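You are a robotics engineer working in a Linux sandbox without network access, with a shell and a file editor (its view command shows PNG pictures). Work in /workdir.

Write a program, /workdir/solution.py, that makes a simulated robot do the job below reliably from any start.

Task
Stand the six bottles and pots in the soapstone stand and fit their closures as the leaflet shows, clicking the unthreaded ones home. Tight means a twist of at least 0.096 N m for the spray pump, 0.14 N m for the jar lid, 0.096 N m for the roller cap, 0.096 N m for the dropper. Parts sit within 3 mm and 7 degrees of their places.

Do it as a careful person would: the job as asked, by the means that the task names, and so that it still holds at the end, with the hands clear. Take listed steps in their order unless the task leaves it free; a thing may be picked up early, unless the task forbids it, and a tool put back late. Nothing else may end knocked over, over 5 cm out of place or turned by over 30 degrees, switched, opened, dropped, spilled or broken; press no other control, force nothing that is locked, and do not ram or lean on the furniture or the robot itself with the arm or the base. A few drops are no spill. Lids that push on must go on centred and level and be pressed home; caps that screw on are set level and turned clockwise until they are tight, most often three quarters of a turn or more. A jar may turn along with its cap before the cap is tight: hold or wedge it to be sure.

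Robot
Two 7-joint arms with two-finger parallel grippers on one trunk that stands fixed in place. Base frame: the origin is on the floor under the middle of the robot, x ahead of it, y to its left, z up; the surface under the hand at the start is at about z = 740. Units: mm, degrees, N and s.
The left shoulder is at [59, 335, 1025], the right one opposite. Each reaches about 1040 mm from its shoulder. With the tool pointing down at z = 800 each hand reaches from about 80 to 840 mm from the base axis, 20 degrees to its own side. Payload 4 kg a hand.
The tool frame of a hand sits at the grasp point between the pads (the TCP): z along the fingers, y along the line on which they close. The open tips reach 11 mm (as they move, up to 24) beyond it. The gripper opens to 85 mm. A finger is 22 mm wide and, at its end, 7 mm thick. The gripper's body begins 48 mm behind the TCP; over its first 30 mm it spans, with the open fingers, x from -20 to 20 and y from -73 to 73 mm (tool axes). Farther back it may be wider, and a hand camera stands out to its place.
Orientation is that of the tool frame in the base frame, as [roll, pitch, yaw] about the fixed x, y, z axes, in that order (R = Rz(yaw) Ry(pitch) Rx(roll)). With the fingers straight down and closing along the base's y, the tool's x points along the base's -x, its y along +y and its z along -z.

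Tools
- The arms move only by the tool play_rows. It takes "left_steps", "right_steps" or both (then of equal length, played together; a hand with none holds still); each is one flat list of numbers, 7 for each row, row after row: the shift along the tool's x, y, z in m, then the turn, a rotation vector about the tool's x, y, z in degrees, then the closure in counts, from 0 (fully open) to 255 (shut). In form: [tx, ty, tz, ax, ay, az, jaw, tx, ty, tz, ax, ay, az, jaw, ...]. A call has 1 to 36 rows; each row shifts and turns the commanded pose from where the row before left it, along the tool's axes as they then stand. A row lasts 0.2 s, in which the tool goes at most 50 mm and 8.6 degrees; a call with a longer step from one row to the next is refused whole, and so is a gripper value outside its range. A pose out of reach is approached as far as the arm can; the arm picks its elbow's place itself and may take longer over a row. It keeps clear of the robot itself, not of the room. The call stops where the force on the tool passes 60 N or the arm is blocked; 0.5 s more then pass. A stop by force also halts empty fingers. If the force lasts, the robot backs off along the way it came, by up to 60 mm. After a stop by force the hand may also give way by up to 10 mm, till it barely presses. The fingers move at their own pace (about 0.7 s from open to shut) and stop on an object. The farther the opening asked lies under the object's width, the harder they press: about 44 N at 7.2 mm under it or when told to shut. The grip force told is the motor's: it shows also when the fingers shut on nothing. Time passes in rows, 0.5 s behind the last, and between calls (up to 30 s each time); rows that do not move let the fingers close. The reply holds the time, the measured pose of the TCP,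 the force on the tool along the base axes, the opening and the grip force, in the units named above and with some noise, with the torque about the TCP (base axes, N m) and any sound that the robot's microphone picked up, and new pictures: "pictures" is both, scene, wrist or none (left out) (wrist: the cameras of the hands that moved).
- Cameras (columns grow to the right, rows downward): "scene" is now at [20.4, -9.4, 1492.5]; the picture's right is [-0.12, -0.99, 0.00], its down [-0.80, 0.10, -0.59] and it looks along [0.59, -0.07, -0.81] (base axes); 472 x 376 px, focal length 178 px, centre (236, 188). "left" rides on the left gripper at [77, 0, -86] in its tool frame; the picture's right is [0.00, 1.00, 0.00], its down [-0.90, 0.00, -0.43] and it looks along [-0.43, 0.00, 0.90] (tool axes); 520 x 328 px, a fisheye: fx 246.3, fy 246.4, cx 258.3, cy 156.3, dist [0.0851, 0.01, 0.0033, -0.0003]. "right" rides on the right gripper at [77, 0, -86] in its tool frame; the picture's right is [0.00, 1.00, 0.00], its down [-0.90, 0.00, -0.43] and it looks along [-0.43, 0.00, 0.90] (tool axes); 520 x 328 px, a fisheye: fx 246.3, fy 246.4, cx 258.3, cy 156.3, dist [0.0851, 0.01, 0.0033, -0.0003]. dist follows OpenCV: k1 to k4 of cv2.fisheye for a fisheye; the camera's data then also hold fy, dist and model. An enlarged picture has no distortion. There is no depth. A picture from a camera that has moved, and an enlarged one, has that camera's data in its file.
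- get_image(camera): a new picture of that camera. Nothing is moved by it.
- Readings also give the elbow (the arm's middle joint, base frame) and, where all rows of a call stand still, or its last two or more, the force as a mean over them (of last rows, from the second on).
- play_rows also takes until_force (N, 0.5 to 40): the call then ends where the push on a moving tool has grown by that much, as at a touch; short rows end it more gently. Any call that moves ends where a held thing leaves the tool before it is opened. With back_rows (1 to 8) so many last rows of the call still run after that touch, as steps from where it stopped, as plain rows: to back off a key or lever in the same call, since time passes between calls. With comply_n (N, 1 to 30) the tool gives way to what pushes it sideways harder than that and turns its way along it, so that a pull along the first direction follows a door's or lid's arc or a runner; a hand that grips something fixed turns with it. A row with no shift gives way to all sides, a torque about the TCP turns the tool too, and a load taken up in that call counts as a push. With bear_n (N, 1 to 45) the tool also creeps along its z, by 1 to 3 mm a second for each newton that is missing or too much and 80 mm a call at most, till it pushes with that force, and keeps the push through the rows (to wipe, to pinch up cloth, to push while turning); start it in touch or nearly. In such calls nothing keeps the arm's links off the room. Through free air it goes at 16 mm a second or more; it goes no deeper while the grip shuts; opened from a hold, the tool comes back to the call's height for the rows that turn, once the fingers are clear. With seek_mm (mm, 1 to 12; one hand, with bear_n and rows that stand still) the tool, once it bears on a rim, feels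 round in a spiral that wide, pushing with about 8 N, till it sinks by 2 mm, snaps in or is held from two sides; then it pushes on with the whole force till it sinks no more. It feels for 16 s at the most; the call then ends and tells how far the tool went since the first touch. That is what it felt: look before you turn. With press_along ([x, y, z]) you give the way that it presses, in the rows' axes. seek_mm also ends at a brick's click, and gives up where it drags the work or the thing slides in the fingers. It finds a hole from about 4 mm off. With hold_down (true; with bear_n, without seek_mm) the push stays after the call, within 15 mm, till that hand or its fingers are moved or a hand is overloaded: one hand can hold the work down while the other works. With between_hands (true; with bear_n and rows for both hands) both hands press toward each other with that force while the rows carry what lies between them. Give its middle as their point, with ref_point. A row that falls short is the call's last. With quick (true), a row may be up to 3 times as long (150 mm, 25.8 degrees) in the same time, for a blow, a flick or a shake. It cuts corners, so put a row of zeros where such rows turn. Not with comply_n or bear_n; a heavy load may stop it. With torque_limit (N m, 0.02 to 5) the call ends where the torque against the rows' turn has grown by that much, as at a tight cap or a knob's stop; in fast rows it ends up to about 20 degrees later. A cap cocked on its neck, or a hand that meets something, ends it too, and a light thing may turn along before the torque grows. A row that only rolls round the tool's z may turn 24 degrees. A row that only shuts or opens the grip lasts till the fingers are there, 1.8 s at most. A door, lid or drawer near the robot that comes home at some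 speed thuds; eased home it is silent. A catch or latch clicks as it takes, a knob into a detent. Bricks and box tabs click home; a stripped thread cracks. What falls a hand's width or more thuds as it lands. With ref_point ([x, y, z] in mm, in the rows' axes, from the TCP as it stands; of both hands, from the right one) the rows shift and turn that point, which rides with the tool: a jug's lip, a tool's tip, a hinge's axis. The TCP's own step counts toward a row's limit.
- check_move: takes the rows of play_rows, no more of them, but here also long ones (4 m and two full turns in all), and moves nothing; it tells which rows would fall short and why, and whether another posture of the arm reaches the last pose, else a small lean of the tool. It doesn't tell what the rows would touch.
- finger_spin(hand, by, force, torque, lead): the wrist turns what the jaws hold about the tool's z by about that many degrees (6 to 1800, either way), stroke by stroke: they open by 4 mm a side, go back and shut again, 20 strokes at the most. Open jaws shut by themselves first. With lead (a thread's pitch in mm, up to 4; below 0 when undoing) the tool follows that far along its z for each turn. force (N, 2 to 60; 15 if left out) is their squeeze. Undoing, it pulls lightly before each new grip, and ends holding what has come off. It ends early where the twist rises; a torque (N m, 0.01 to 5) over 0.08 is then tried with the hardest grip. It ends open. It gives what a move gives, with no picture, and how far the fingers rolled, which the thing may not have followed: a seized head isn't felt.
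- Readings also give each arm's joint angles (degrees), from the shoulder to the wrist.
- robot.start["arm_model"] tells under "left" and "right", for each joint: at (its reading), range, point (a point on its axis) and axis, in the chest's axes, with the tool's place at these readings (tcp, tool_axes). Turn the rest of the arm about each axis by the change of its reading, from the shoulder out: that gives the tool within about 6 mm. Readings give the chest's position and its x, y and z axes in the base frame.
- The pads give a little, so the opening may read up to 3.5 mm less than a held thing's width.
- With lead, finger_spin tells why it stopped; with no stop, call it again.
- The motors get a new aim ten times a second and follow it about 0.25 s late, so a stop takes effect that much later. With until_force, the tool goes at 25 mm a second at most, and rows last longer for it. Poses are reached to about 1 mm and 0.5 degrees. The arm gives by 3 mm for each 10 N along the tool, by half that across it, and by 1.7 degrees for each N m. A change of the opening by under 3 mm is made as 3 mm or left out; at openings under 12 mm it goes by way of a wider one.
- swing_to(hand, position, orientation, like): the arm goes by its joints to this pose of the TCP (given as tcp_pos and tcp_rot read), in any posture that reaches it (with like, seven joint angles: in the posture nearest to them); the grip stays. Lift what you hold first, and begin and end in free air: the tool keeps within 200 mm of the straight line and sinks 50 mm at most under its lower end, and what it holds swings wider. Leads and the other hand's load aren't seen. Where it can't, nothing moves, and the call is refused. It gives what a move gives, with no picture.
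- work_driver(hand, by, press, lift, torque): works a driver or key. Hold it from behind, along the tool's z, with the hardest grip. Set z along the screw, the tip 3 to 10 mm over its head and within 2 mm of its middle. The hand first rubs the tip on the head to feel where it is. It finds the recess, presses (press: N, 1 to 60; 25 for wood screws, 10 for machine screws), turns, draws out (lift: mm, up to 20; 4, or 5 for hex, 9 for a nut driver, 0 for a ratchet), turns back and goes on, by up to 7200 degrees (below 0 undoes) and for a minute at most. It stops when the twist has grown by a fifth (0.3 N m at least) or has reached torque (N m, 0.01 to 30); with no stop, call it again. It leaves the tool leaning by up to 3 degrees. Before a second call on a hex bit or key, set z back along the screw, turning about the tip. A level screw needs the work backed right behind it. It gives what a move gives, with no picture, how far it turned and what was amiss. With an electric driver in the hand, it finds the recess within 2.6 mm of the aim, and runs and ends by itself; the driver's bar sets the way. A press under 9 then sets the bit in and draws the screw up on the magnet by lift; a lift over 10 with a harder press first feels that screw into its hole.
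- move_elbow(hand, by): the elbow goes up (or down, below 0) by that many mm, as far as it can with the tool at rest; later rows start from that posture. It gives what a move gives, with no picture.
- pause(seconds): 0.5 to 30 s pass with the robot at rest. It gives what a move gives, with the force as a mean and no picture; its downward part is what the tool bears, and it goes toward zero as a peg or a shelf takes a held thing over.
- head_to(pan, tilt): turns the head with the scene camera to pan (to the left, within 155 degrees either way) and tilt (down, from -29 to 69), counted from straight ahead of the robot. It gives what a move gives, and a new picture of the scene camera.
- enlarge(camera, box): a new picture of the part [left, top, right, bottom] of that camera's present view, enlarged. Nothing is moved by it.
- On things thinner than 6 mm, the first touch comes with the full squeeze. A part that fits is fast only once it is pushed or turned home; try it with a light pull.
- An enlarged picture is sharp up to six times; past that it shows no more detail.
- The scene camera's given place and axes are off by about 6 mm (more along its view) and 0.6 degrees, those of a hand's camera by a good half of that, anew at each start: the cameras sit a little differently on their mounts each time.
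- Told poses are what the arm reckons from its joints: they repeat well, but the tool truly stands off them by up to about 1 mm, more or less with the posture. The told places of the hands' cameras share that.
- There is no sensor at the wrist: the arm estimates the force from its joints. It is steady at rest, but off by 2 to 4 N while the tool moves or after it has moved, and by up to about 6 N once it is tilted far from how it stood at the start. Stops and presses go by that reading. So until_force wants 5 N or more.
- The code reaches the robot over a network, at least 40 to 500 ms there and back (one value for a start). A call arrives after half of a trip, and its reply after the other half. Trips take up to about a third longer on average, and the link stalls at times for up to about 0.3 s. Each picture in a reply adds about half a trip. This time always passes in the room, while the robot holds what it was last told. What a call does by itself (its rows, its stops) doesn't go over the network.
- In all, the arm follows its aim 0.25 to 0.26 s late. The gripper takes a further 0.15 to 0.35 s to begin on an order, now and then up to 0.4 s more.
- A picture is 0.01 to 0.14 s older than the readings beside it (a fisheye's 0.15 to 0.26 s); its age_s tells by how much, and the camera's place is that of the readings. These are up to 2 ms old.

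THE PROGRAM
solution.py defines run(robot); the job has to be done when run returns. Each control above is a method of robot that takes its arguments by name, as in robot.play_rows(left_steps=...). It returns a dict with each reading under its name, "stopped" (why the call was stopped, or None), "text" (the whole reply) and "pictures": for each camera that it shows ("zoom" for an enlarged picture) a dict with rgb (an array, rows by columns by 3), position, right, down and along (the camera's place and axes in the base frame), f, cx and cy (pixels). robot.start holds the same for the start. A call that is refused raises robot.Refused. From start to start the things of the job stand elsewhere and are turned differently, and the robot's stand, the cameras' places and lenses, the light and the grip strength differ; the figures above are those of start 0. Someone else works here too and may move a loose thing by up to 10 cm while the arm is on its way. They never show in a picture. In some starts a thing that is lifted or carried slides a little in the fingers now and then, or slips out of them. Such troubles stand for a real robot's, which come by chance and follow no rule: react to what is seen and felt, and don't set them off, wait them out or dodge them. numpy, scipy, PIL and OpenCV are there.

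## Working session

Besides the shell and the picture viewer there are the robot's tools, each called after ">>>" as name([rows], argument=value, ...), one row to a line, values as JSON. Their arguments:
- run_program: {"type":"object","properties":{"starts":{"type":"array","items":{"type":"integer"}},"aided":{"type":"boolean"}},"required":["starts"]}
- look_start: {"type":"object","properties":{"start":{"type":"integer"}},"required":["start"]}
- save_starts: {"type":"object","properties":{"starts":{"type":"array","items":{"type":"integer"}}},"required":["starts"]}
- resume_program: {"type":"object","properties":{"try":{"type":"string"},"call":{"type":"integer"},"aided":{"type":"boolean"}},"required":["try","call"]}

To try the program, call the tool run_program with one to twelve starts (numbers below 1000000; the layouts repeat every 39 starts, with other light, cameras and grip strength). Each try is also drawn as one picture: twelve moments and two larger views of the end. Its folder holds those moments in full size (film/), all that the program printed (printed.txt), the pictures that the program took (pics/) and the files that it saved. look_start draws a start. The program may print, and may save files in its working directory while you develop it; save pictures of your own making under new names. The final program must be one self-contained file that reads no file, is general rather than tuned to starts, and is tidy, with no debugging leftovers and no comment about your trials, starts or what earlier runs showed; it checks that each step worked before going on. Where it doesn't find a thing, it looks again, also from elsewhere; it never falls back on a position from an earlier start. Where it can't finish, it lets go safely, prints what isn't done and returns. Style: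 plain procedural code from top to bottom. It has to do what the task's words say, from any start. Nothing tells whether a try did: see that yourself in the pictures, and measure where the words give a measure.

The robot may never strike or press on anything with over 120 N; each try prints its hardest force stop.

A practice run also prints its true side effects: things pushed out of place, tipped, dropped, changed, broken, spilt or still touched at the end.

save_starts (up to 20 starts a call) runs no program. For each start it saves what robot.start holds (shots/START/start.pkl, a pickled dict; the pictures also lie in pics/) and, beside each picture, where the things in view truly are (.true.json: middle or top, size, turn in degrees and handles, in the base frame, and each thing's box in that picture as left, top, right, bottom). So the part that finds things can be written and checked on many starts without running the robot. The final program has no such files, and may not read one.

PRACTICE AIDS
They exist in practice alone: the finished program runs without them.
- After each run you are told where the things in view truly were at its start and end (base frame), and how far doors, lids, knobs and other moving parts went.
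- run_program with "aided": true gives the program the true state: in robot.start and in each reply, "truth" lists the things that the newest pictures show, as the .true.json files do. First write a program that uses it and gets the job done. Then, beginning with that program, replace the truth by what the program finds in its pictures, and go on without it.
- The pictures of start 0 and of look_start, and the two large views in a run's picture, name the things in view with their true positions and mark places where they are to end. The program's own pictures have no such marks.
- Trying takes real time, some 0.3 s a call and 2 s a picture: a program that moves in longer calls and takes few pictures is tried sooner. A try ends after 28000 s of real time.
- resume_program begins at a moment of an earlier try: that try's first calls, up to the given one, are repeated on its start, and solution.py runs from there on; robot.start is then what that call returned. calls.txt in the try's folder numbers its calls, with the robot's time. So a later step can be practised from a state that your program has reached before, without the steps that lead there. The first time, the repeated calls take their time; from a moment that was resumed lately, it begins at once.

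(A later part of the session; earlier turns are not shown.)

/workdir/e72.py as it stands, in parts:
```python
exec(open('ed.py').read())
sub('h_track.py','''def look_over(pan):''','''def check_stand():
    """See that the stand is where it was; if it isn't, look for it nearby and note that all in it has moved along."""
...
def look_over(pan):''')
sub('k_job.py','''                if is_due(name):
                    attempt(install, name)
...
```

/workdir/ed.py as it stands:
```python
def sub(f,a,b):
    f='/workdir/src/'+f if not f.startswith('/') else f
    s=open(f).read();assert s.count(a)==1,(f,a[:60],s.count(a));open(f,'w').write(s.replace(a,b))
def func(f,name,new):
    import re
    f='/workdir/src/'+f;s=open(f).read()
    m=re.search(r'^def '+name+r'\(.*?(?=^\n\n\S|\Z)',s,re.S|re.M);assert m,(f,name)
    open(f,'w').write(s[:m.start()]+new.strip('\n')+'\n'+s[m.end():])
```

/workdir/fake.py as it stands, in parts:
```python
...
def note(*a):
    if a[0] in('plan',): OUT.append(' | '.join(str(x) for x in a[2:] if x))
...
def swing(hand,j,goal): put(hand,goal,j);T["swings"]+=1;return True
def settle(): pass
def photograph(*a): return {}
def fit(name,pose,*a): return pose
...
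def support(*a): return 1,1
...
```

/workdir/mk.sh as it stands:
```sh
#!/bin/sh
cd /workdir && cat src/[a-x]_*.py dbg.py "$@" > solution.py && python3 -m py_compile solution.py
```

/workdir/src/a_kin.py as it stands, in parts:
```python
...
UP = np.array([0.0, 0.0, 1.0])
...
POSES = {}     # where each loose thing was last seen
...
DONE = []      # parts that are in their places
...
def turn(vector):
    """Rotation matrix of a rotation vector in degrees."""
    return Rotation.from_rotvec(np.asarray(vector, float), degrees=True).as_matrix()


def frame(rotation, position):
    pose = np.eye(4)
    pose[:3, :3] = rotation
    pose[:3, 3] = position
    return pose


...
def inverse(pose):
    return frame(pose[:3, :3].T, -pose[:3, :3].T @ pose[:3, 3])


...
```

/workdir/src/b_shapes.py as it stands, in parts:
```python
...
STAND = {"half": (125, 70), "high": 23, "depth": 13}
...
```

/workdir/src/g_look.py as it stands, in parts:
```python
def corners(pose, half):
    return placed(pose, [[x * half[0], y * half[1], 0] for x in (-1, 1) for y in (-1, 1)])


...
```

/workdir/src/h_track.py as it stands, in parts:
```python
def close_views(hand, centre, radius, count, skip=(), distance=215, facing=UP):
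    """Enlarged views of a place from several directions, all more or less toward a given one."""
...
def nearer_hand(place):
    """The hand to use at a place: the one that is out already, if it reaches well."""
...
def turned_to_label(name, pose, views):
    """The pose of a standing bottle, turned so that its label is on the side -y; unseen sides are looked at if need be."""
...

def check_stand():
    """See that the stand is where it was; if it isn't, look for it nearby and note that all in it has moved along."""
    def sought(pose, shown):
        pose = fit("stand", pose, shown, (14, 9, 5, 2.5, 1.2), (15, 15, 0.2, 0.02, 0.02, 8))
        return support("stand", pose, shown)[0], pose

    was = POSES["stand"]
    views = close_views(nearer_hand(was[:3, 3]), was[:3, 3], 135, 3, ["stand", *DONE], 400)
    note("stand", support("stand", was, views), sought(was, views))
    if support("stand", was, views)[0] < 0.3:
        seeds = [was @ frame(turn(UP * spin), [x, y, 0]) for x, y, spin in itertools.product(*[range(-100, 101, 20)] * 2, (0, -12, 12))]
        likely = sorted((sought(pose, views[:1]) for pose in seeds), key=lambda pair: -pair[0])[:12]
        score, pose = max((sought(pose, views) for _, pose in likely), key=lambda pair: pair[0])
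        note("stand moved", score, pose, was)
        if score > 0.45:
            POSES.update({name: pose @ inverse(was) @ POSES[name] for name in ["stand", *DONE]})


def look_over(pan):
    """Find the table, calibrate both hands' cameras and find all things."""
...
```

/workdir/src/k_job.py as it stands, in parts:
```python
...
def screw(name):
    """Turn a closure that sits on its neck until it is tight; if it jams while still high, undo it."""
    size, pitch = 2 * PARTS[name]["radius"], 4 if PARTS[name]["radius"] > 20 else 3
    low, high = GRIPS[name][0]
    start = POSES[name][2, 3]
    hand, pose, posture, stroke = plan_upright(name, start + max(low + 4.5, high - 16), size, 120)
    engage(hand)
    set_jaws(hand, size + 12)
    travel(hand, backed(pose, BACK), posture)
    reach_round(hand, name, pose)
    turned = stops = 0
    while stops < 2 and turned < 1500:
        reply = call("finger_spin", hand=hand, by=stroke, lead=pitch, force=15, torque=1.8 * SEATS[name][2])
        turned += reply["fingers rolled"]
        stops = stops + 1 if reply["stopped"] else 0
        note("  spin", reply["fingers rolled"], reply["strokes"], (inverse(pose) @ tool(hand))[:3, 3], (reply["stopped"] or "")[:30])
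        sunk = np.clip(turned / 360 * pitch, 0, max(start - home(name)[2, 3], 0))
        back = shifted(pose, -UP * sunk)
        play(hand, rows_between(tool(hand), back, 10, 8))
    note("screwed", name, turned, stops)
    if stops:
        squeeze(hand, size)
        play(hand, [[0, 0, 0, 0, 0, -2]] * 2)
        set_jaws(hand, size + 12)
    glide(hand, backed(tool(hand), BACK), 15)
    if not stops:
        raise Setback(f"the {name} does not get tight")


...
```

>>> resume_program(try="021_start0", call=1308)

```text
start 0: the program ran to its end; ended at 2361 s after 28 calls; force stops 0; side effects: none; picture: runs/023_start0/film.png
truly, at the start (base frame, mm): soapstone stand middle [531.0, -63.0, 751.0], turned -3.0 degrees; rose water bottle middle [810.0, 201.0, 758.0], turned 101.0 degrees; roller bottle middle [411.0, 208.0, 753.0], turned 146.0 degrees; almond oil bottle middle [736.0, -512.0, 784.0], turned -90.0 degrees; cream jar middle [586.0, 332.0, 766.0], turned -44.0 degrees; kohl pot middle [653.0, -353.0, 770.0], turned -108.0 degrees; powder shaker middle [497.0, -544.0, 781.0], turned 42.0 degrees; inner disc middle [630.0, 140.0, 757.0], turned 76.0 degrees; spray pump middle [658.0, 337.0, 752.0], turned -75.0 degrees; spray nozzle middle [557.0, 127.0, 757.0], turned -4.0 degrees; spray cap middle [567.0, 75.0, 763.0], turned 165.0 degrees; jar lid middle [711.0, -145.0, 752.0], turned 129.0 degrees; roller ball insert middle [474.0, 271.0, 758.0], turned -108.0 degrees; roller cap middle [472.0, 102.0, 762.0], turned 174.0 degrees; dropper middle [607.0, -616.0, 753.0], turned 106.0 degrees; sifter middle [446.0, -478.0, 747.0], turned -147.0 degrees
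truly, at the end (base frame, mm): soapstone stand middle [531.0, -63.0, 751.0], turned -3.0 degrees; rose water bottle middle [451.0, -21.0, 793.0], turned -2.0 degrees; roller bottle middle [533.0, -26.0, 786.0], turned -4.0 degrees; almond oil bottle middle [615.0, -31.0, 784.0], turned -3.0 degrees; cream jar middle [447.0, -90.0, 767.0], turned -92.0 degrees; kohl pot middle [529.0, -94.0, 770.0], turned -2.0 degrees; powder shaker middle [611.0, -98.0, 781.0], turned -3.0 degrees; spray pump middle [451.0, -21.0, 808.0], turned 123.0 degrees; spray cap middle [451.0, -21.0, 853.0], turned 147.0 degrees; jar lid middle [447.0, -90.0, 787.0], turned 50.0 degrees; roller cap middle [533.0, -26.0, 826.0], turned -67.0 degrees; dropper middle [615.0, -31.0, 804.0], turned -169.0 degrees; sifter middle [611.0, -98.0, 813.0], turned 14.0 degrees; shaker cap middle [453.0, -359.0, 757.0], turned -27.0 degrees; kohl stopper middle [529.0, -94.0, 789.0], turned -96.0 degrees; spray board middle [613.0, 188.0, 784.0], turned -90.0 degrees
```

```bash
cd /workdir && cut -c1-200 runs/023_start0/notes.txt; cat sh.sh sum.sh par.sh
```

```text
10 2334s v3 stand (0.58 2.15) (0.92 <[530.7 -63.4 762.8] t0.0>)
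19 2344s v6 stand (0.02 2.24) (0.08 <[ 595.5 -116.4  762.8] t0.0>)
19 2344s v6 stand moved 0.89 <[530.6 -63.1 762.7] t0.0> <[ 593.8 -116.2  762.8] t0.0>
19 2344s v6 err [-0.21  1.03 -0.05] [-0.    0.   -0.05] 5.39
28 2361s v9 stand (0.02 2.27) (0.06 <[495.4  20.3 762.7] t0.0>)
28 2361s v9 stand moved 0.86 <[530.6 -63.1 762.7] t0.0> <[499.8  24.9 762.7] t0.0>
28 2361s v9 err [-0.2   1.01 -0.05] [-0.    0.   -0.04] 5.37
#!/bin/bash
# show notes compactly: sh.sh RUN [from] [to]
sed -n "${2:-1},${3:-\$}p" /workdir/runs/$1/notes.txt | sed -E 's/(left|right) joints allow a turn about the tool.s z of: \[[^]]*\]//; s/(left|right) joints allow.*//; s/stopped in row ([0-9]+) \((left|right) hand\): the force on the tool changed[^/]*/TOUCH\1/; s/stopped in row ([0-9]+) \((left|right) hand\): the torque grew[^/]*/TORQUE\1/; s/ None / /; s/\[ +/[/g; s/ +/ /g' | grep -v CHECKPOINT | cut -c1-${W:-210}
#!/bin/bash
# sum.sh RUN : the essentials of a try
W=${W:-150} /workdir/sh.sh $1 | grep -E "SETBACK|ERROR|REFUSED|heard|pressed|TRUE|screwed| down |hunt|nudged|review|missing|moves" | grep -v "put down" | sed -E 's/ v[0-9]+ / /' | cut -c1-${W:-150}
#!/bin/bash
# par.sh script args... : split args over two processes
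export OMP_NUM_THREADS=1 OPENBLAS_NUM_THREADS=1; s=$1; shift; a=("$@"); h=$(( (${#a[@]}+1)/2 ))
python3 $s "${a[@]:0:$h}" > /tmp/o1 2>&1 & python3 $s "${a[@]:$h}" > /tmp/o2 2>&1; wait; cat /tmp/o1 /tmp/o2
```

```bash
cd /workdir && cat > e73.py <<'E'
exec(open('ed.py').read())
func('h_track.py','check_stand','''
def check_stand():
    """See that the stand is where it was; if it isn't, look for it nearby and note that all in it has moved along."""
    def sought(pose, shown):
        pose = fit("stand", pose, shown, (14, 9, 5, 2.5, 1.2), (15, 15, 0.2, 0.02, 0.02, 8))
        return support("stand", pose, shown)[0], pose

    was = POSES["stand"]
    views = close_views(nearer_hand(was[:3, 3]), was[:3, 3], 135, 3, ["stand", *DONE], 400)
    score, pose = sought(was, views)
    if score < 0.5:
        steps = range(-100, 101, 20)
        seeds = [was @ frame(turn(UP * spin), [x, y, 0]) for x, y, spin in itertools.product(steps, steps, (0, -12, 12))]
        likely = sorted((sought(seed, views[:1]) for seed in seeds), key=lambda pair: -pair[0])[:12]
        score, pose = max((sought(seed, views) for _, seed in likely), key=lambda pair: pair[0])
    note("stand", score, pose, was)
    if score > 0.5 and np.linalg.norm(corners(pose, STAND["half"]) - corners(was, STAND["half"]), axis=1).max() > 3:
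        POSES.update({name: pose @ inverse(was) @ POSES[name] for name in ["stand", *DONE]})
''')
sub('/workdir/fake.py','def settle(): pass','def settle(): pass\ndef turned_to_label(n,p,v): return p')
sub('k_job.py','(reply["stopped"] or "")[:30])','(reply["stopped"] or "")[:140])')
E
python e73.py; timeout 570 ./par.sh fake.py 0 1 2 3 4 5 6 7 8 9 10 11 2>&1 | cut -c1-200 | grep -E "==|!!|Error|Trace" | head -50
```

```text
== 0 149s swings 106
== 1 31s swings 90
== 2 34s swings 95
== 3 29s swings 95
== 4 46s swings 106
== 5 38s swings 97
== 6 48s swings 124
== 7 33s swings 94
== 8 35s swings 78
== 9 28s swings 85
== 10 46s swings 115
== 11 55s swings 114
```

```bash
cd /workdir && ./mk.sh x5.py && rm -rf old/src_024 && cp -r src old/src_024 && df -h /workdir | tail -1 && du -sh runs
```

```text
/dev/vda        252G  5.6G   76G   7% /
4.1G	runs
```

>>> run_program(starts=[26,28,29,31,32,34,35,36,37,38,2,19], aided=true)

```text
start 26: the program ran to its end; ended at 2676 s after 1797 calls; force stops 0; side effects: none; picture: runs/024_start26/film.png
truly, at the start (base frame, mm): soapstone stand middle [549.0, -91.0, 751.0], turned 89.0 degrees; rose water bottle middle [756.0, 301.0, 793.0], turned 44.0 degrees; roller bottle middle [526.0, 253.0, 786.0], turned 8.0 degrees; almond oil bottle middle [670.0, -511.0, 784.0], turned -82.0 degrees; cream jar middle [601.0, 265.0, 767.0], turned -151.0 degrees; kohl pot middle [684.0, -373.0, 770.0], turned -153.0 degrees; powder shaker middle [439.0, -433.0, 775.0], turned 13.0 degrees; inner disc middle [598.0, 176.0, 757.0], turned 146.0 degrees; spray pump middle [566.0, 389.0, 753.0], turned -92.0 degrees; spray nozzle middle [678.0, 141.0, 757.0], turned -164.0 degrees; spray cap middle [590.0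, 107.0, 763.0], turned -101.0 degrees; jar lid middle [691.0, -23.0, 752.0], turned 23.0 degrees; roller ball insert middle [427.0, 146.0, 748.0], turned 57.0 degrees; roller cap middle [483.0, 173.0, 762.0], turned -48.0 degrees; dropper middle [574.0, -403.0, 762.0], turned -106.0 degrees; sifter middle [428.0, -535.0, 747.0], turned 78.0 degrees
truly, at the end (base frame, mm): soapstone stand middle [549.0, -91.0, 751.0], turned 89.0 degrees; rose water bottle middle [510.0, -172.0, 793.0], turned 90.0 degrees; roller bottle middle [512.0, -90.0, 786.0], turned 89.0 degrees; almond oil bottle middle [513.0, -8.0, 784.0], turned 89.0 degrees; cream jar middle [578.0, -173.0, 767.0], turned -180.0 degrees; kohl pot middle [580.0, -91.0, 770.0], turned 89.0 degrees; powder shaker middle [583.0, -9.0, 781.0], turned 89.0 degrees; inner disc middle [578.0, -173.0, 787.0], turned 26.0 degrees; spray pump middle [510.0, -172.0, 808.0], turned 4.0 degrees; spray nozzle middle [510.0, -172.0, 855.0], turned 90.0 degrees; spray cap middle [510.0, -172.0, 853.0], turned -150.0 degrees; jar lid middle [578.0, -173.0, 787.0], turned -21.0 degrees; roller ball insert middle [534.0, -116.0, 771.0], turned 22.0 degrees; roller cap middle [483.0, 173.0, 762.0], turned 76.0 degrees; dropper middle [513.0, -8.0, 804.0], turned -67.0 degrees; shaker cap middle [583.0, -9.0, 814.0], turned -124.0 degrees
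not done: ['roller ball insert', 'roller cap'] 284 374

start 28: the program ran to its end; ended at 3002 s after 1500 calls; force stops 0; side effects: none; picture: runs/024_start28/film.png
truly, at the start (base frame, mm): soapstone stand middle [617.0, -106.0, 751.0], turned -17.0 degrees; rose water bottle middle [579.0, 436.0, 758.0], turned -77.0 degrees; roller bottle middle [415.0, 173.0, 776.0], turned -118.0 degrees; almond oil bottle middle [665.0, -404.0, 784.0], turned -123.0 degrees; cream jar middle [553.0, 301.0, 767.0], turned -113.0 degrees; kohl pot middle [791.0, -305.0, 755.0], turned -168.0 degrees; powder shaker middle [417.0, -401.0, 771.0], turned 157.0 degrees; inner disc middle [714.0, 325.0, 757.0], turned 119.0 degrees; spray pump middle [641.0, 233.0, 762.0], turned 159.0 degrees; spray nozzle middle [552.0, 160.0, 757.0], turned 162.0 degrees; spray cap middle [624.0, 70.0, 753.0], turned -95.0 degrees; jar lid middle [737.0, 53.0, 752.0], turned -127.0 degrees; roller ball insert middle [422.0, 202.0, 748.0], turned -28.0 degrees; roller cap middle [433.0, 258.0, 752.0], turned 15.0 degrees; dropper middle [652.0, -516.0, 753.0], turned 41.0 degrees; sifter middle [507.0, -441.0, 757.0], turned -17.0 degrees
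truly, at the end (base frame, mm): soapstone stand middle [618.0, -106.0, 751.0], turned -17.0 degrees; rose water bottle middle [549.0, -46.0, 793.0], turned -17.0 degrees; roller bottle middle [628.0, -71.0, 786.0], turned -18.0 degrees; almond oil bottle middle [706.0, -94.0, 784.0], turned -16.0 degrees; cream jar middle [530.0, -112.0, 767.0], turned 166.0 degrees; kohl pot middle [609.0, -135.0, 770.0], turned -17.0 degrees; powder shaker middle [688.0, -159.0, 781.0], turned -17.0 degrees; inner disc middle [531.0, -112.0, 787.0], turned 59.0 degrees; spray pump middle [549.0, -46.0, 808.0], turned 81.0 degrees; spray nozzle middle [549.0, -46.0, 855.0], turned 160.0 degrees; spray cap middle [549.0, -46.0, 853.0], turned -35.0 degrees; jar lid middle [530.0, -112.0, 787.0], turned 54.0 degrees; roller ball insert middle [628.0, -71.0, 826.0], turned -163.0 degrees; roller cap middle [628.0, -71.0, 826.0], turned -167.0 degrees; dropper middle [706.0, -94.0, 804.0], turned 81.0 degrees; sifter middle [688.0, -159.0, 813.0], turned 11.0 degrees
not done: [] 138 369

start 29: the program ran to its end; ended at 3213 s after 1940 calls; force stops 0; side effects: none; picture: runs/024_start29/film.png
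truly, at the start (base frame, mm): soapstone stand middle [567.0, -118.0, 751.0], turned -97.0 degrees; rose water bottle middle [647.0, 264.0, 793.0], turned -54.0 degrees; roller bottle middle [485.0, 82.0, 786.0], turned -25.0 degrees; almond oil bottle middle [744.0, -525.0, 784.0], turned 66.0 degrees; cream jar middle [575.0, 270.0, 767.0], turned -135.0 degrees; kohl pot middle [630.0, -426.0, 770.0], turned 3.0 degrees; powder shaker middle [495.0, -487.0, 781.0], turned 5.0 degrees; inner disc middle [635.0, 163.0, 757.0], turned 134.0 degrees; spray pump middle [766.0, 273.0, 762.0], turned 23.0 degrees; spray nozzle middle [739.0, 363.0, 747.0], turned -138.0 degrees; spray cap middle [673.0, 95.0, 763.0], turned -144.0 degrees; jar lid middle [700.0, -84.0, 752.0], turned -69.0 degrees; roller ball insert middle [526.0, 172.0, 758.0], turned 83.0 degrees; roller cap middle [437.0, 279.0, 752.0], turned 148.0 degrees; dropper middle [566.0, -498.0, 762.0], turned 161.0 degrees; sifter middle [421.0, -458.0, 747.0], turned -67.0 degrees
truly, at the end (base frame, mm): soapstone stand middle [567.0, -118.0, 751.0], turned -97.0 degrees; rose water bottle middle [614.0, -41.0, 793.0], turned -96.0 degrees; roller bottle middle [604.0, -122.0, 786.0], turned -96.0 degrees; almond oil bottle middle [594.0, -203.0, 784.0], turned -95.0 degrees; cream jar middle [546.0, -33.0, 767.0], turned 176.0 degrees; kohl pot middle [536.0, -114.0, 770.0], turned -97.0 degrees; powder shaker middle [527.0, -195.0, 781.0], turned -96.0 degrees; inner disc middle [546.0, -34.0, 787.0], turned 100.0 degrees; spray pump middle [614.0, -41.0, 808.0], turned 69.0 degrees; spray nozzle middle [614.0, -41.0, 855.0], turned -149.0 degrees; spray cap middle [614.0, -41.0, 853.0],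 turned -165.0 degrees; jar lid middle [546.0, -33.0, 787.0], turned -58.0 degrees; roller ball insert middle [583.0, -108.0, 771.0], turned 73.0 degrees; roller cap middle [437.0, 279.0, 752.0], turned 148.0 degrees; dropper middle [594.0, -203.0, 804.0], turned -87.0 degrees; shaker cap middle [527.0, -195.0, 814.0], turned 57.0 degrees
not done: ['roller ball insert', 'roller cap'] 295 355

start 31: the program ran to its end; ended at 2831 s after 1443 calls; force stops 0; side effects: none; picture: runs/024_start31/film.png
truly, at the start (base frame, mm): soapstone stand middle [524.0, -114.0, 751.0], turned 1.0 degrees; rose water bottle middle [743.0, 140.0, 793.0], turned 19.0 degrees; roller bottle middle [498.0, 382.0, 753.0], turned -127.0 degrees; almond oil bottle middle [665.0, -456.0, 784.0], turned 51.0 degrees; cream jar middle [618.0, 285.0, 767.0], turned -117.0 degrees; kohl pot middle [706.0, -340.0, 770.0], turned 86.0 degrees; powder shaker middle [548.0, -370.0, 781.0], turned 118.0 degrees; inner disc middle [604.0, 206.0, 757.0], turned -64.0 degrees; spray pump middle [741.0, 234.0, 762.0], turned -68.0 degrees; spray nozzle middle [674.0, 117.0, 757.0], turned -99.0 degrees; spray cap middle [731.0, -78.0, 753.0], turned 150.0 degrees; jar lid middle [603.0, 70.0, 762.0], turned -131.0 degrees; roller ball insert middle [495.0, 133.0, 758.0], turned 74.0 degrees; roller cap middle [439.0, 293.0, 752.0], turned 112.0 degrees; dropper middle [595.0, -480.0, 763.0], turned 170.0 degrees; sifter middle [422.0, -477.0, 747.0], turned 43.0 degrees
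truly, at the end (base frame, mm): soapstone stand middle [524.0, -114.0, 751.0], turned 1.0 degrees; rose water bottle middle [442.0, -79.0, 793.0], turned 2.0 degrees; roller bottle middle [523.0, -77.0, 786.0], turned 0.0 degrees; almond oil bottle middle [605.0, -76.0, 784.0], turned 1.0 degrees; cream jar middle [443.0, -147.0, 767.0], turned 93.0 degrees; kohl pot middle [524.0, -145.0, 770.0], turned 1.0 degrees; powder shaker middle [607.0, -143.0, 781.0], turned 1.0 degrees; inner disc middle [442.0, -147.0, 787.0], turned -136.0 degrees; spray pump middle [442.0, -79.0, 808.0], turned 92.0 degrees; spray nozzle middle [442.0, -79.0, 855.0], turned -143.0 degrees; spray cap middle [442.0, -79.0, 853.0], turned -165.0 degrees; jar lid middle [443.0, -147.0, 787.0], turned 176.0 degrees; roller ball insert middle [523.0, -77.0, 826.0], turned 109.0 degrees; roller cap middle [523.0, -77.0, 826.0], turned 169.0 degrees; dropper middle [605.0, -76.0, 804.0], turned -66.0 degrees; shaker cap middle [607.0, -143.0, 814.0], turned -136.0 degrees
not done: ['kohl stick'] 161 335

start 32: the program ran to its end; ended at 2262 s after 1267 calls; force stops 0; side effects: none; picture: runs/024_start32/film.png
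truly, at the start (base frame, mm): soapstone stand middle [683.0, -12.0, 751.0], turned -90.0 degrees; rose water bottle middle [696.0, 306.0, 793.0], turned -109.0 degrees; roller bottle middle [570.0, 345.0, 786.0], turned -124.0 degrees; almond oil bottle middle [843.0, -437.0, 784.0], turned -3.0 degrees; cream jar middle [687.0, 388.0, 767.0], turned -124.0 degrees; kohl pot middle [682.0, -236.0, 770.0], turned -89.0 degrees; powder shaker middle [624.0, -447.0, 781.0], turned -89.0 degrees; inner disc middle [758.0, 271.0, 757.0], turned 110.0 degrees; spray pump middle [832.0, 219.0, 763.0], turned 18.0 degrees; spray nozzle middle [651.0, 303.0, 757.0], turned 167.0 degrees; spray cap middle [701.0, 177.0, 763.0], turned 100.0 degrees; jar lid middle [797.0, 100.0, 752.0], turned -167.0 degrees; roller ball insert middle [618.0, 194.0, 758.0], turned 115.0 degrees; roller cap middle [613.0, 239.0, 762.0], turned 114.0 degrees; dropper middle [664.0, -388.0, 763.0], turned -47.0 degrees; sifter middle [544.0, -365.0, 747.0], turned -75.0 degrees
truly, at the end (base frame, mm): soapstone stand middle [683.0, -12.0, 751.0], turned -90.0 degrees; rose water bottle middle [721.0, 69.0, 793.0], turned -89.0 degrees; roller bottle middle [720.0, -12.0, 786.0], turned -91.0 degrees; almond oil bottle middle [720.0, -94.0, 784.0], turned -89.0 degrees; cream jar middle [652.0, 70.0, 767.0], turned -178.0 degrees; kohl pot middle [652.0, -11.0, 770.0], turned -90.0 degrees; powder shaker middle [652.0, -94.0, 781.0], turned -90.0 degrees; inner disc middle [652.0, 70.0, 787.0], turned 112.0 degrees; spray pump middle [721.0, 69.0, 808.0], turned 90.0 degrees; spray nozzle middle [721.0, 69.0, 855.0], turned 138.0 degrees; spray cap middle [721.0, 69.0, 853.0], turned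 70.0 degrees; jar lid middle [652.0, 70.0, 787.0], turned 74.0 degrees; roller ball insert middle [720.0, -12.0, 826.0], turned 170.0 degrees; roller cap middle [720.0, -12.0, 826.0], turned 8.0 degrees; dropper middle [720.0, -94.0, 804.0], turned -80.0 degrees; sifter middle [652.0, -94.0, 813.0], turned -105.0 degrees
not done: [] 113 534

start 34: the program ran to its end; ended at 2486 s after 1421 calls; force stops 0; side effects: none; picture: runs/024_start34/film.png
truly, at the start (base frame, mm): soapstone stand middle [574.0, -95.0, 751.0], turned -8.0 degrees; rose water bottle middle [804.0, 190.0, 758.0], turned 17.0 degrees; roller bottle middle [554.0, 370.0, 753.0], turned -64.0 degrees; almond oil bottle middle [563.0, -508.0, 784.0], turned -86.0 degrees; cream jar middle [674.0, 328.0, 765.0], turned 88.0 degrees; kohl pot middle [665.0, -378.0, 770.0], turned 36.0 degrees; powder shaker middle [435.0, -502.0, 771.0], turned -78.0 degrees; inner disc middle [648.0, 188.0, 757.0], turned 124.0 degrees; spray pump middle [627.0, 248.0, 762.0], turned -78.0 degrees; spray nozzle middle [599.0, 170.0, 757.0], turned -94.0 degrees; spray cap middle [738.0, -6.0, 753.0], turned -176.0 degrees; jar lid middle [571.0, 82.0, 762.0], turned 56.0 degrees; roller ball insert middle [419.0, 315.0, 748.0], turned 65.0 degrees; roller cap middle [464.0, 203.0, 762.0], turned 63.0 degrees; dropper middle [615.0, -461.0, 763.0], turned 159.0 degrees; sifter middle [471.0, -415.0, 757.0], turned -74.0 degrees
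truly, at the end (base frame, mm): soapstone stand middle [574.0, -95.0, 751.0], turned -8.0 degrees; rose water bottle middle [498.0, -47.0, 793.0], turned -7.0 degrees; roller bottle middle [578.0, -59.0, 786.0], turned -10.0 degrees; almond oil bottle middle [660.0, -71.0, 784.0], turned -7.0 degrees; cream jar middle [488.0, -115.0, 767.0], turned -96.0 degrees; kohl pot middle [569.0, -126.0, 770.0], turned -8.0 degrees; powder shaker middle [650.0, -137.0, 781.0], turned -8.0 degrees; inner disc middle [488.0, -115.0, 787.0], turned 132.0 degrees; spray pump middle [498.0, -47.0, 808.0], turned 82.0 degrees; spray nozzle middle [498.0, -47.0, 855.0], turned -104.0 degrees; spray cap middle [498.0, -47.0, 853.0], turned -125.0 degrees; jar lid middle [488.0, -115.0, 787.0], turned -86.0 degrees; roller ball insert middle [578.0, -59.0, 826.0], turned 121.0 degrees; roller cap middle [578.0, -59.0, 826.0], turned 80.0 degrees; dropper middle [660.0, -71.0, 804.0], turned -120.0 degrees; sifter middle [650.0, -137.0, 813.0], turned -67.0 degrees
not done: [] 145 336

start 35: the program ran to its end; ended at 3167 s after 2113 calls; force stops 0; side effects: none; picture: runs/024_start35/film.png
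truly, at the start (base frame, mm): soapstone stand middle [546.0, -89.0, 751.0], turned 163.0 degrees; rose water bottle middle [754.0, 179.0, 793.0], turned -160.0 degrees; roller bottle middle [473.0, 163.0, 786.0], turned -39.0 degrees; almond oil bottle middle [659.0, -601.0, 756.0], turned 87.0 degrees; cream jar middle [569.0, 207.0, 767.0], turned -71.0 degrees; kohl pot middle [798.0, -385.0, 755.0], turned 75.0 degrees; powder shaker middle [548.0, -323.0, 781.0], turned -23.0 degrees; inner disc middle [643.0, 185.0, 757.0], turned 140.0 degrees; spray pump middle [561.0, 130.0, 762.0], turned 120.0 degrees; spray nozzle middle [743.0, 125.0, 757.0], turned -62.0 degrees; spray cap middle [555.0, 77.0, 763.0], turned 19.0 degrees; jar lid middle [737.0, -35.0, 752.0], turned -162.0 degrees; roller ball insert middle [502.0, 80.0, 758.0], turned -100.0 degrees; roller cap middle [486.0, 357.0, 752.0], turned 89.0 degrees; dropper middle [718.0, -544.0, 762.0], turned -103.0 degrees; sifter middle [528.0, -428.0, 757.0], turned 96.0 degrees
truly, at the end (base frame, mm): soapstone stand middle [546.0, -89.0, 751.0], turned 163.0 degrees; rose water bottle middle [614.0, -148.0, 793.0], turned 164.0 degrees; roller bottle middle [535.0, -124.0, 786.0], turned 161.0 degrees; almond oil bottle middle [457.0, -100.0, 784.0], turned 165.0 degrees; cream jar middle [634.0, -83.0, 767.0], turned -106.0 degrees; kohl pot middle [556.0, -59.0, 770.0], turned 163.0 degrees; powder shaker middle [477.0, -34.0, 781.0], turned 162.0 degrees; inner disc middle [634.0, -84.0, 787.0], turned 154.0 degrees; spray pump middle [614.0, -148.0, 808.0], turned 70.0 degrees; spray nozzle middle [614.0, -148.0, 855.0], turned -82.0 degrees; spray cap middle [614.0, -148.0, 853.0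], turned 18.0 degrees; jar lid middle [634.0, -83.0, 787.0], turned 62.0 degrees; roller ball insert middle [535.0, -124.0, 827.0], turned -57.0 degrees; roller cap middle [486.0, 357.0, 752.0], turned 89.0 degrees; dropper middle [457.0, -100.0, 804.0], turned -83.0 degrees; sifter middle [477.0, -34.0, 813.0], turned 108.0 degrees
not done: ['roller ball insert', 'roller cap'] 311 360

start 36: the program ran to its end; ended at 2167 s after 1243 calls; force stops 0; side effects: none; picture: runs/024_start36/film.png
truly, at the start (base frame, mm): soapstone stand middle [574.0, -35.0, 751.0], turned -172.0 degrees; rose water bottle middle [806.0, 383.0, 793.0], turned 112.0 degrees; roller bottle middle [485.0, 388.0, 776.0], turned 110.0 degrees; almond oil bottle middle [625.0, -430.0, 784.0], turned 32.0 degrees; cream jar middle [633.0, 396.0, 767.0], turned -124.0 degrees; kohl pot middle [700.0, -283.0, 770.0], turned 142.0 degrees; powder shaker middle [490.0, -324.0, 771.0], turned -102.0 degrees; inner disc middle [711.0, 223.0, 757.0], turned 75.0 degrees; spray pump middle [734.0, 281.0, 762.0], turned -169.0 degrees; spray nozzle middle [774.0, 227.0, 757.0], turned -128.0 degrees; spray cap middle [730.0, 134.0, 753.0], turned 3.0 degrees; jar lid middle [781.0, 28.0, 752.0], turned -114.0 degrees; roller ball insert middle [473.0, 318.0, 748.0], turned -96.0 degrees; roller cap middle [537.0, 214.0, 762.0], turned -1.0 degrees; dropper middle [839.0, -335.0, 752.0], turned -139.0 degrees; sifter middle [598.0, -232.0, 757.0], turned -49.0 degrees
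truly, at the end (base frame, mm): soapstone stand middle [574.0, -35.0, 751.0], turned -172.0 degrees; rose water bottle middle [661.0, -60.0, 793.0], turned -171.0 degrees; roller bottle middle [580.0, -71.0, 786.0], turned -172.0 degrees; almond oil bottle middle [498.0, -83.0, 784.0], turned -171.0 degrees; cream jar middle [651.0, 8.0, 767.0], turned -170.0 degrees; kohl pot middle [570.0, -4.0, 770.0], turned -172.0 degrees; powder shaker middle [489.0, -15.0, 781.0], turned -171.0 degrees; inner disc middle [651.0, 8.0, 787.0], turned 57.0 degrees; spray pump middle [661.0, -60.0, 808.0], turned 83.0 degrees; spray nozzle middle [661.0, -60.0, 855.0], turned -150.0 degrees; spray cap middle [661.0, -60.0, 853.0], turned 55.0 degrees; jar lid middle [651.0, 8.0, 787.0], turned 121.0 degrees; roller ball insert middle [580.0, -71.0, 826.0], turned 94.0 degrees; roller cap middle [580.0, -71.0, 826.0], turned 85.0 degrees; dropper middle [498.0, -83.0, 804.0], turned 164.0 degrees; sifter middle [489.0, -15.0, 813.0], turned -10.0 degrees
not done: [] 114 392

start 37: the program ran to its end; ended at 3708 s after 2136 calls; force stops 1, the hardest at 67 N; side effects: none; picture: runs/024_start37/film.png
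truly, at the start (base frame, mm): soapstone stand middle [579.0, -117.0, 751.0], turned 33.0 degrees; rose water bottle middle [741.0, 281.0, 793.0], turned -155.0 degrees; roller bottle middle [440.0, 180.0, 776.0], turned 77.0 degrees; almond oil bottle middle [663.0, -500.0, 784.0], turned -78.0 degrees; cream jar middle [626.0, 306.0, 767.0], turned 39.0 degrees; kohl pot middle [595.0, -344.0, 770.0], turned -42.0 degrees; powder shaker middle [490.0, -592.0, 770.0], turned -108.0 degrees; inner disc middle [590.0, 175.0, 757.0], turned 19.0 degrees; spray pump middle [673.0, 156.0, 762.0], turned -29.0 degrees; spray nozzle middle [685.0, 338.0, 747.0], turned 53.0 degrees; spray cap middle [753.0, 84.0, 763.0], turned -54.0 degrees; jar lid middle [649.0, 86.0, 762.0], turned -170.0 degrees; roller ball insert middle [500.0, 145.0, 758.0], turned -112.0 degrees; roller cap middle [418.0, 279.0, 752.0], turned 13.0 degrees; dropper middle [717.0, -498.0, 762.0], turned -29.0 degrees; sifter middle [405.0, -433.0, 747.0], turned -142.0 degrees
truly, at the end (base frame, mm): soapstone stand middle [579.0, -117.0, 751.0], turned 33.0 degrees; rose water bottle middle [380.0, 4.0, 758.0], turned -37.0 degrees; roller bottle middle [559.0, -86.0, 786.0], turned 32.0 degrees; almond oil bottle middle [628.0, -41.0, 784.0], turned 33.0 degrees; cream jar middle [526.0, -187.0, 767.0], turned -55.0 degrees; kohl pot middle [595.0, -143.0, 770.0], turned 34.0 degrees; powder shaker middle [665.0, -98.0, 781.0], turned 33.0 degrees; inner disc middle [526.0, -188.0, 787.0], turned -68.0 degrees; spray pump middle [389.0, 16.0, 758.0], turned -38.0 degrees; spray nozzle middle [417.0, 54.0, 758.0], turned 142.0 degrees; spray cap middle [416.0, 52.0, 758.0], turned 143.0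 degrees; jar lid middle [526.0, -187.0, 787.0], turned 87.0 degrees; roller ball insert middle [563.0, -112.0, 771.0], turned 55.0 degrees; roller cap middle [418.0, 279.0, 752.0], turned 13.0 degrees; dropper middle [628.0, -41.0, 804.0], turned 171.0 degrees; shaker cap middle [665.0, -98.0, 814.0], turned -69.0 degrees
not done: ['roller ball insert', 'roller cap'] 351 348

start 38: the program ran to its end; ended at 1836 s after 1046 calls; force stops 0; side effects: none; picture: runs/024_start38/film.png
truly, at the start (base frame, mm): soapstone stand middle [633.0, -62.0, 751.0], turned -90.0 degrees; rose water bottle middle [878.0, 160.0, 761.0], turned 73.0 degrees; roller bottle middle [488.0, 333.0, 776.0], turned 72.0 degrees; almond oil bottle middle [699.0, -393.0, 784.0], turned 124.0 degrees; cream jar middle [691.0, 364.0, 767.0], turned 17.0 degrees; kohl pot middle [795.0, -344.0, 770.0], turned 96.0 degrees; powder shaker middle [585.0, -473.0, 781.0], turned 84.0 degrees; inner disc middle [606.0, 217.0, 757.0], turned -25.0 degrees; spray pump middle [724.0, 216.0, 762.0], turned -41.0 degrees; spray nozzle middle [799.0, 282.0, 757.0], turned -174.0 degrees; spray cap middle [765.0, -140.0, 753.0], turned -112.0 degrees; jar lid middle [743.0, -41.0, 752.0], turned -83.0 degrees; roller ball insert middle [531.0, 236.0, 758.0], turned 32.0 degrees; roller cap middle [545.0, 153.0, 762.0], turned 112.0 degrees; dropper middle [726.0, -474.0, 763.0], turned -15.0 degrees; sifter middle [469.0, -370.0, 747.0], turned 22.0 degrees
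truly, at the end (base frame, mm): soapstone stand middle [633.0, -62.0, 751.0], turned -90.0 degrees; rose water bottle middle [878.0, 160.0, 761.0], turned 73.0 degrees; roller bottle middle [670.0, -62.0, 786.0], turned -91.0 degrees; almond oil bottle middle [670.0, -144.0, 784.0], turned -90.0 degrees; cream jar middle [602.0, 20.0, 767.0], turned 2.0 degrees; kohl pot middle [603.0, -62.0, 770.0], turned -89.0 degrees; powder shaker middle [603.0, -143.0, 781.0], turned -90.0 degrees; inner disc middle [602.0, 20.0, 787.0], turned -32.0 degrees; spray pump middle [724.0, 216.0, 762.0], turned -41.0 degrees; spray nozzle middle [799.0, 282.0, 757.0], turned -174.0 degrees; jar lid middle [602.0, 20.0, 787.0], turned -156.0 degrees; roller ball insert middle [670.0, -62.0, 826.0], turned 84.0 degrees; roller cap middle [670.0, -62.0, 826.0], turned -122.0 degrees; dropper middle [670.0, -144.0, 804.0], turned -82.0 degrees; sifter middle [603.0, -143.0, 813.0], turned 36.0 degrees; shaker cap middle [603.0, -143.0, 814.0], turned 163.0 degrees
not done: ['rose water bottle', 'spray pump', 'spray nozzle', 'spray cap'] 142 331

start 2: the program ran to its end; ended at 2249 s after 1304 calls; force stops 0; side effects: none; picture: runs/024_start2/film.png
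truly, at the start (base frame, mm): soapstone stand middle [543.0, -121.0, 751.0], turned 154.0 degrees; rose water bottle middle [713.0, 283.0, 793.0], turned -90.0 degrees; roller bottle middle [439.0, 299.0, 776.0], turned 175.0 degrees; almond oil bottle middle [665.0, -543.0, 784.0], turned -172.0 degrees; cream jar middle [631.0, 296.0, 767.0], turned 151.0 degrees; kohl pot middle [702.0, -374.0, 770.0], turned -91.0 degrees; powder shaker middle [512.0, -421.0, 781.0], turned 110.0 degrees; inner disc middle [643.0, 141.0, 757.0], turned 48.0 degrees; spray pump middle [554.0, 229.0, 762.0], turned -126.0 degrees; spray nozzle middle [757.0, 157.0, 757.0], turned 37.0 degrees; spray cap middle [682.0, 66.0, 763.0], turned 163.0 degrees; jar lid middle [615.0, 59.0, 762.0], turned -148.0 degrees; roller ball insert middle [441.0, 157.0, 748.0], turned 105.0 degrees; roller cap middle [420.0, 94.0, 752.0], turned -157.0 degrees; dropper middle [671.0, -487.0, 762.0], turned -24.0 degrees; sifter middle [414.0, -500.0, 747.0], turned 140.0 degrees
truly, at the end (base frame, mm): soapstone stand middle [543.0, -121.0, 751.0], turned 154.0 degrees; rose water bottle middle [600.0, -190.0, 793.0], turned 155.0 degrees; roller bottle middle [526.0, -154.0, 786.0], turned 155.0 degrees; almond oil bottle middle [452.0, -118.0, 784.0], turned 154.0 degrees; cream jar middle [629.0, -129.0, 767.0], turned -115.0 degrees; kohl pot middle [557.0, -93.0, 770.0], turned 154.0 degrees; powder shaker middle [483.0, -56.0, 781.0], turned 154.0 degrees; inner disc middle [629.0, -129.0, 787.0], turned 61.0 degrees; spray pump middle [600.0, -190.0, 808.0], turned 110.0 degrees; spray nozzle middle [600.0, -190.0, 855.0], turned -6.0 degrees; spray cap middle [600.0, -190.0,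 853.0], turned -178.0 degrees; jar lid middle [629.0, -129.0, 787.0], turned 52.0 degrees; roller ball insert middle [526.0, -154.0, 826.0], turned 80.0 degrees; roller cap middle [526.0, -154.0, 826.0], turned 95.0 degrees; dropper middle [452.0, -118.0, 804.0], turned -95.0 degrees; sifter middle [483.0, -56.0, 813.0], turned -140.0 degrees
not done: [] 127 341

start 19: the program ran to its end; ended at 2320 s after 1334 calls; force stops 0; side effects: none; picture: runs/024_start19/film.png
truly, at the start (base frame, mm): soapstone stand middle [671.0, -120.0, 751.0], turned -103.0 degrees; rose water bottle middle [690.0, 306.0, 793.0], turned -67.0 degrees; roller bottle middle [487.0, 298.0, 786.0], turned 54.0 degrees; almond oil bottle middle [754.0, -450.0, 784.0], turned -107.0 degrees; cream jar middle [597.0, 246.0, 767.0], turned 179.0 degrees; kohl pot middle [646.0, -433.0, 770.0], turned -16.0 degrees; powder shaker middle [547.0, -370.0, 781.0], turned 132.0 degrees; inner disc middle [768.0, 187.0, 754.0], turned -77.0 degrees; spray pump middle [580.0, 321.0, 762.0], turned 39.0 degrees; spray nozzle middle [710.0, 182.0, 757.0], turned 32.0 degrees; spray cap middle [706.0, 35.0, 753.0], turned 0.0 degrees; jar lid middle [613.0, 100.0, 762.0], turned -90.0 degrees; roller ball insert middle [539.0, 159.0, 758.0], turned 92.0 degrees; roller cap middle [417.0, 202.0, 752.0], turned -152.0 degrees; dropper middle [662.0, -493.0, 762.0], turned -137.0 degrees; sifter middle [419.0, -418.0, 747.0], turned 135.0 degrees
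truly, at the end (base frame, mm): soapstone stand middle [672.0, -120.0, 751.0], turned -103.0 degrees; rose water bottle middle [726.0, -49.0, 793.0], turned -101.0 degrees; roller bottle middle [708.0, -128.0, 786.0], turned -103.0 degrees; almond oil bottle middle [690.0, -208.0, 784.0], turned -102.0 degrees; cream jar middle [659.0, -34.0, 767.0], turned 79.0 degrees; kohl pot middle [641.0, -113.0, 770.0], turned -103.0 degrees; powder shaker middle [623.0, -194.0, 781.0], turned -104.0 degrees; inner disc middle [659.0, -34.0, 787.0], turned -101.0 degrees; spray pump middle [726.0, -49.0, 808.0], turned 125.0 degrees; spray nozzle middle [726.0, -49.0, 855.0], turned -71.0 degrees; spray cap middle [726.0, -49.0, 853.0], turned -22.0 degrees; jar lid middle [659.0, -34.0, 787.0], turned -146.0 degrees; roller ball insert middle [708.0, -128.0, 826.0], turned 145.0 degrees; roller cap middle [708.0, -128.0, 826.0], turned -90.0 degrees; dropper middle [690.0, -208.0, 804.0], turned -141.0 degrees; sifter middle [623.0, -194.0, 813.0], turned -149.0 degrees
not done: [] 112 344
```

```bash
cd /workdir && for s in 26 29; do echo "=== $s"; W=170 ./sh.sh 024_start$s | awk '/roller ball insert/ && !f {f=1} f' | sed -n 1,48p; done
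```

```text
=== 26
635 1014s v174 inspect roller ball insert 0.65 <[428.6 134.4 749.9] t100.1> (0.65 0.65)
635 1014s v174 plan roller ball insert l c15.7 w17 pl13 pick25 put75 tipz11 None
642 1034s v175 last look roller ball insert 0.47 [1.29 1.57 -0. ] [0.13 -0. -0.02]
643 1038s v175 arrive [-0.55 0.65 -0.35] [-0.05 -0.12 -0.08]
644 1039s v175 grip roller ball insert 17.00 16.00 38.50 (0.30 0.40 -0.40)
647 1042s v176 hold roller ball insert 0.45 0.45 [-0.74 -0.29 -0.17] [0. 0.11 -0.01] 16.00
656 1065s v176 heard: thud
656 1065s v176 SETBACK roller ball insert the left hand did not get there: stopped in row 5 (left hand): the held thing left the tool; the commanded pose is now the measu
656 1065s v176 PRINT Setback: the left hand did not get there: stopped in row 5 (left hand): the held thing left the tool; the commanded pose is now the measured one.
668 1084s v179 stand 0.98 <[549. -89.4 763.4] t0.0> <[548.9 -90. 763.3] t0.0>
683 1103s v184 hunt roller ball insert None (<[601. -75.9 761.3] t99.4> <[495.3 -207.5 762. ] t103.8>)
695 1134s v188 inspect roller ball insert -0.09 <[613.2 -62.8 755.1] t56.3> (-0.16 -0.09)
709 1154s v192 inspect roller ball insert -0.23 <[476.1 -206. 752.8] t50.6> (-0.31 -0.23)
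802 1239s v238 hunt roller ball insert 35 (<[793.8 -314.5 750. ] t100.1>)
815 1276s v242 inspect roller ball insert -0.08 <[792.1 -325.7 739.9] t0.0> (-0.08 -0.08)
901 1357s v284 hunt roller ball insert -35 ()
1001 1468s v332 hunt roller ball insert 0 (<[792.8 -314.8 749.9] t100.1> <[551.7 -603.8 744.4] t63.0>)
1013 1502s v336 inspect roller ball insert -0.11 <[551.9 -607.1 741.9] t67.7> (-0.11 -0.14)
1013 1502s v336 SETBACK roller ball insert the roller ball insert is nowhere to be seen
1013 1502s v336 PRINT Setback: the roller ball insert is nowhere to be seen.
1023 1519s v339 stand 0.94 <[547.5 -90.8 763.5] t0.0> <[548.9 -90. 763.3] t0.0>
1038 1532s v344 hunt roller ball insert None (<[617.9 -78.9 758.9] t92.7>)
1051 1559s v348 inspect roller ball insert -0.13 <[618.7 -78.6 758.9] t93.9> (-0.13 -0.15)
1146 1648s v394 hunt roller ball insert 35 (<[793.7 -314.4 750. ] t100.1>)
1159 1685s v398 inspect roller ball insert -0.08 <[792.4 -326.2 739.8] t0.0> (-0.08 -0.08)
1245 1764s v440 hunt roller ball insert -35 ()
1344 1876s v488 hunt roller ball insert 0 ()
1344 1876s v488 SETBACK roller ball insert the roller ball insert is nowhere to be seen
1344 1876s v488 PRINT Setback: the roller ball insert is nowhere to be seen.
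1354 1910s v491 stand 0.89 <[547.2 -91. 763.6] t0.0> <[548.9 -90. 763.3] t0.0>
1366 1927s v495 inspect dropper 0.47 <[616.5 -414.4 762.8] t89.9> (0.47 0.47)
1366 1927s v495 plan dropper r c10.4 w25 pl13 pick30 put60 tipz60 None
1370 1935s v496 last look dropper 0.37 [-0.27 0.85 -0.09] [0.02 0.05 0. ]
1371 1938s v496 arrive [-0.34 -0.95 -0.39] [-0.13 -0.19 0.23]
1372 1939s v496 grip dropper 24.80 24.80 18.50 (-0.10 -2.10 0.70)
1375 1942s v497 hold dropper 0.38 0.38 [-0.52 -0.34 0.24] [-0.11 -0.2 0.2 ] 24.80
1381 1952s v498 hold dropper 0.49 0.49 [1.21 -0.27 0.86] [0.28 -0.36 -0.48] 24.80
1381 1952s v498 seat dropper (0.70 0.65) [0.88 -0.15 -0.03] [0.02 0. 0. ]
1385 1958s v499 hold dropper 0.13 0.41 [3.32 -0.24 0.76] [0.11 -1.12 -0.18] 24.80
1385 1958s v499 seat dropper (0.86 0.65) [0.2 -0.04 0.01] [0.02 0.01 -0. ]
1386 1962s v499 down [-0.8 0.19 6.09] [-0.8 6.7 -1.2] 24.80 False
1397 1975s v502 stack [-0.59 0.02 -0. ]
1397 1975s v502 seated dropper 0.51 (0.15 5.81 0.26) 
1397 1975s v502 TRUE dropper (514.00 -8.00 810.00) (765.00 855.00) 0 seat 15.00
1397 1975s v502 upright dropper right 0.00 120 [35. 41. -0. 77. 0. 62. -5.]
1401 1989s v502 spin 120.00 2 [-0.87 0.43 1.51] 
1403 2001s v502 spin 120.00 2 [-0.14 0.16 3.01] 
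1405 2013s v502 spin 120.00 2 [0.1 0.53 2.01] 
=== 29
676 1182s v184 inspect roller ball insert -0.44 <[520. 189.9 760. ] t100.1> (-0.52 -0.44)
692 1206s v189 hunt roller ball insert <[564.4 194.8 759.6] t100.1> ()
704 1225s v193 inspect roller ball insert 0.61 <[564.3 194.6 759.6] t100.1> (0.61 0.61)
704 1225s v193 plan roller ball insert l c15.0 w17 pl13 pick25 put75 tipz11 None
708 1232s v194 last look roller ball insert 0.46 [-0.16 0.22 -0.04] [0.04 -0. 0. ]
709 1235s v194 arrive [-1.04 -0.63 0.43] [-0. -0.5 -0.01]
710 1237s v194 grip roller ball insert 17.00 15.60 46.70 (-0.40 1.30 5.30)
713 1240s v195 hold roller ball insert 0.36 0.36 [0.16 -0.1 0.26] [0. -0.13 0.01] 15.60
722 1258s v196 hold roller ball insert 0.28 0.28 [0.82 -0.13 0.71] [-0. 0.09 -0. ] 15.60
722 1258s v196 seat roller ball insert (0.40 0.42) [-0.03 0.59 -0.01] [0. -0.02 -0. ]
724 1263s v196 down [0.23 -0.73 7.39] [-1.7 1.3 -1. ] 15.60 False
725 1264s v196 press 9 [0.3 -0.3 -0.3] [-3.4 3.3 6.7] False
726 1265s v196 press 15 [0.3 -1.3 -0.9] [-4.3 3.3 13.9] False
727 1266s v196 press 22 [0.2 0.1 -1.4] [-5.1 3. 20.7] False
728 1268s v196 press 30 [-0.3 0.2 -2. ] [-4.1 2. 27.1] False
729 1269s v196 press 38 [-0.4 0.1 -2.5] [-5.7 1.7 36.7] False
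730 1271s v196 press 45 [0.2 0.2 -2. ] [-2.7 1.1 -0.6] False
731 1272s v196 press 45 [2.6 -4.4 -2.9] [-6. 5. 18.5] False
732 1274s v196 press 31 [2.4 -6.3 -3.4] [-7.3 3.9 27.6] False
733 1275s v196 press 21 [2. -3.3 -3.2] [-5.9 2.6 21.5] False
734 1276s v196 press 12 [2.8 -2.6 -2.5] [-5.4 2.3 13.6] False
735 1278s v196 press 5 [2.9 -3. -2.1] [-3.7 1.4 5.5] False
735 1278s v196 pressed [4.11 -4.87 7.82] [-3.7 1.4 5.5] 15.60 False
751 1305s v199 stack [0.21 -0.64 -0. ]
751 1305s v199 seated roller ball insert -0.14 (0.13 0.70 0.25) 
751 1305s v199 TRUE roller ball insert (582.00 -109.00 771.00) (759.00 783.00) 90 seat 10.50
751 1305s v199 SETBACK roller ball insert the roller ball insert is not in its place
751 1305s v199 PRINT Setback: the roller ball insert is not in its place.
760 1318s v202 stand 0.97 <[567.4 -117.9 762.8] t0.0> <[565.3 -117.3 762.8] t0.0>
775 1338s v207 hunt roller ball insert <[496.4 -118. 758.9] t94.6> ()
787 1362s v211 inspect roller ball insert 0.05 <[496.2 -119.3 758.4] t95.1> (0.05 -0.13)
882 1464s v257 hunt roller ball insert 35 (<[551.6 -606.9 744.4] t63.0> <[796.5 54.3 740. ] t0.0> <[803.3 -16.1 744.4] t63.0>)
894 1505s v261 inspect roller ball insert -0.03 <[552.8 -609.3 742.3] t71.2> (-0.03 -0.06)
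909 1533s v265 inspect roller ball insert -0.06 <[794.1 64.7 744.4] t63.0> (-0.10 -0.06)
925 1561s v269 inspect roller ball insert -0.05 <[801.2 -0.3 744.3] t63.0> (-0.18 -0.05)
1011 1658s v311 hunt roller ball insert -35 (<[799.4 -309.8 750.1] t100.1> <[795.9 54.5 740.1] t0.0>)
1024 1699s v315 inspect roller ball insert -0.09 <[795.5 -317.1 757.9] t152.8> (-0.11 -0.09)
1123 1805s v363 hunt roller ball insert 0 (<[799.5 -309.8 750.1] t100.1>)
1123 1805s v363 SETBACK roller ball insert the roller ball insert is nowhere to be seen
1123 1805s v363 PRINT Setback: the roller ball insert is nowhere to be seen.
1132 1844s v366 stand 0.88 <[567.4 -117.9 762.7] t0.0> <[565.3 -117.3 762.8] t0.0>
1148 1867s v371 hunt roller ball insert None (<[496.2 -120.6 759.8] t96.4> <[461.4 83.1 754.3] t63.0> <[561.1 -282.3 750. ] t100.1>)
1160 1897s v375 inspect roller ball insert 0.02 <[496. -121.2 758.7] t95.6> (0.02 -0.11)
1172 1914s v379 inspect roller ball insert -0.33 <[458.3 73.4 752.8] t104.2> (-0.42 -0.33)
1186 1938s v383 inspect roller ball insert -0.30 <[564.3 -285.5 754.3] t63.0> (-0.42 -0.30)
1281 2040s v429 hunt roller ball insert 35 (<[550.6 -606.4 750. ] t100.1>)
1294 2081s v433 inspect roller ball insert -0.05 <[552.2 -605.4 749.9] t100.1> (-0.05 -0.05)
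1381 2175s v475 hunt roller ball insert -35 (<[796.1 -11.2 740. ] t0.0> <[794.1 66.5 747.5] t62.7> <[789.6 -196.1 744.4] t63.0>)
```

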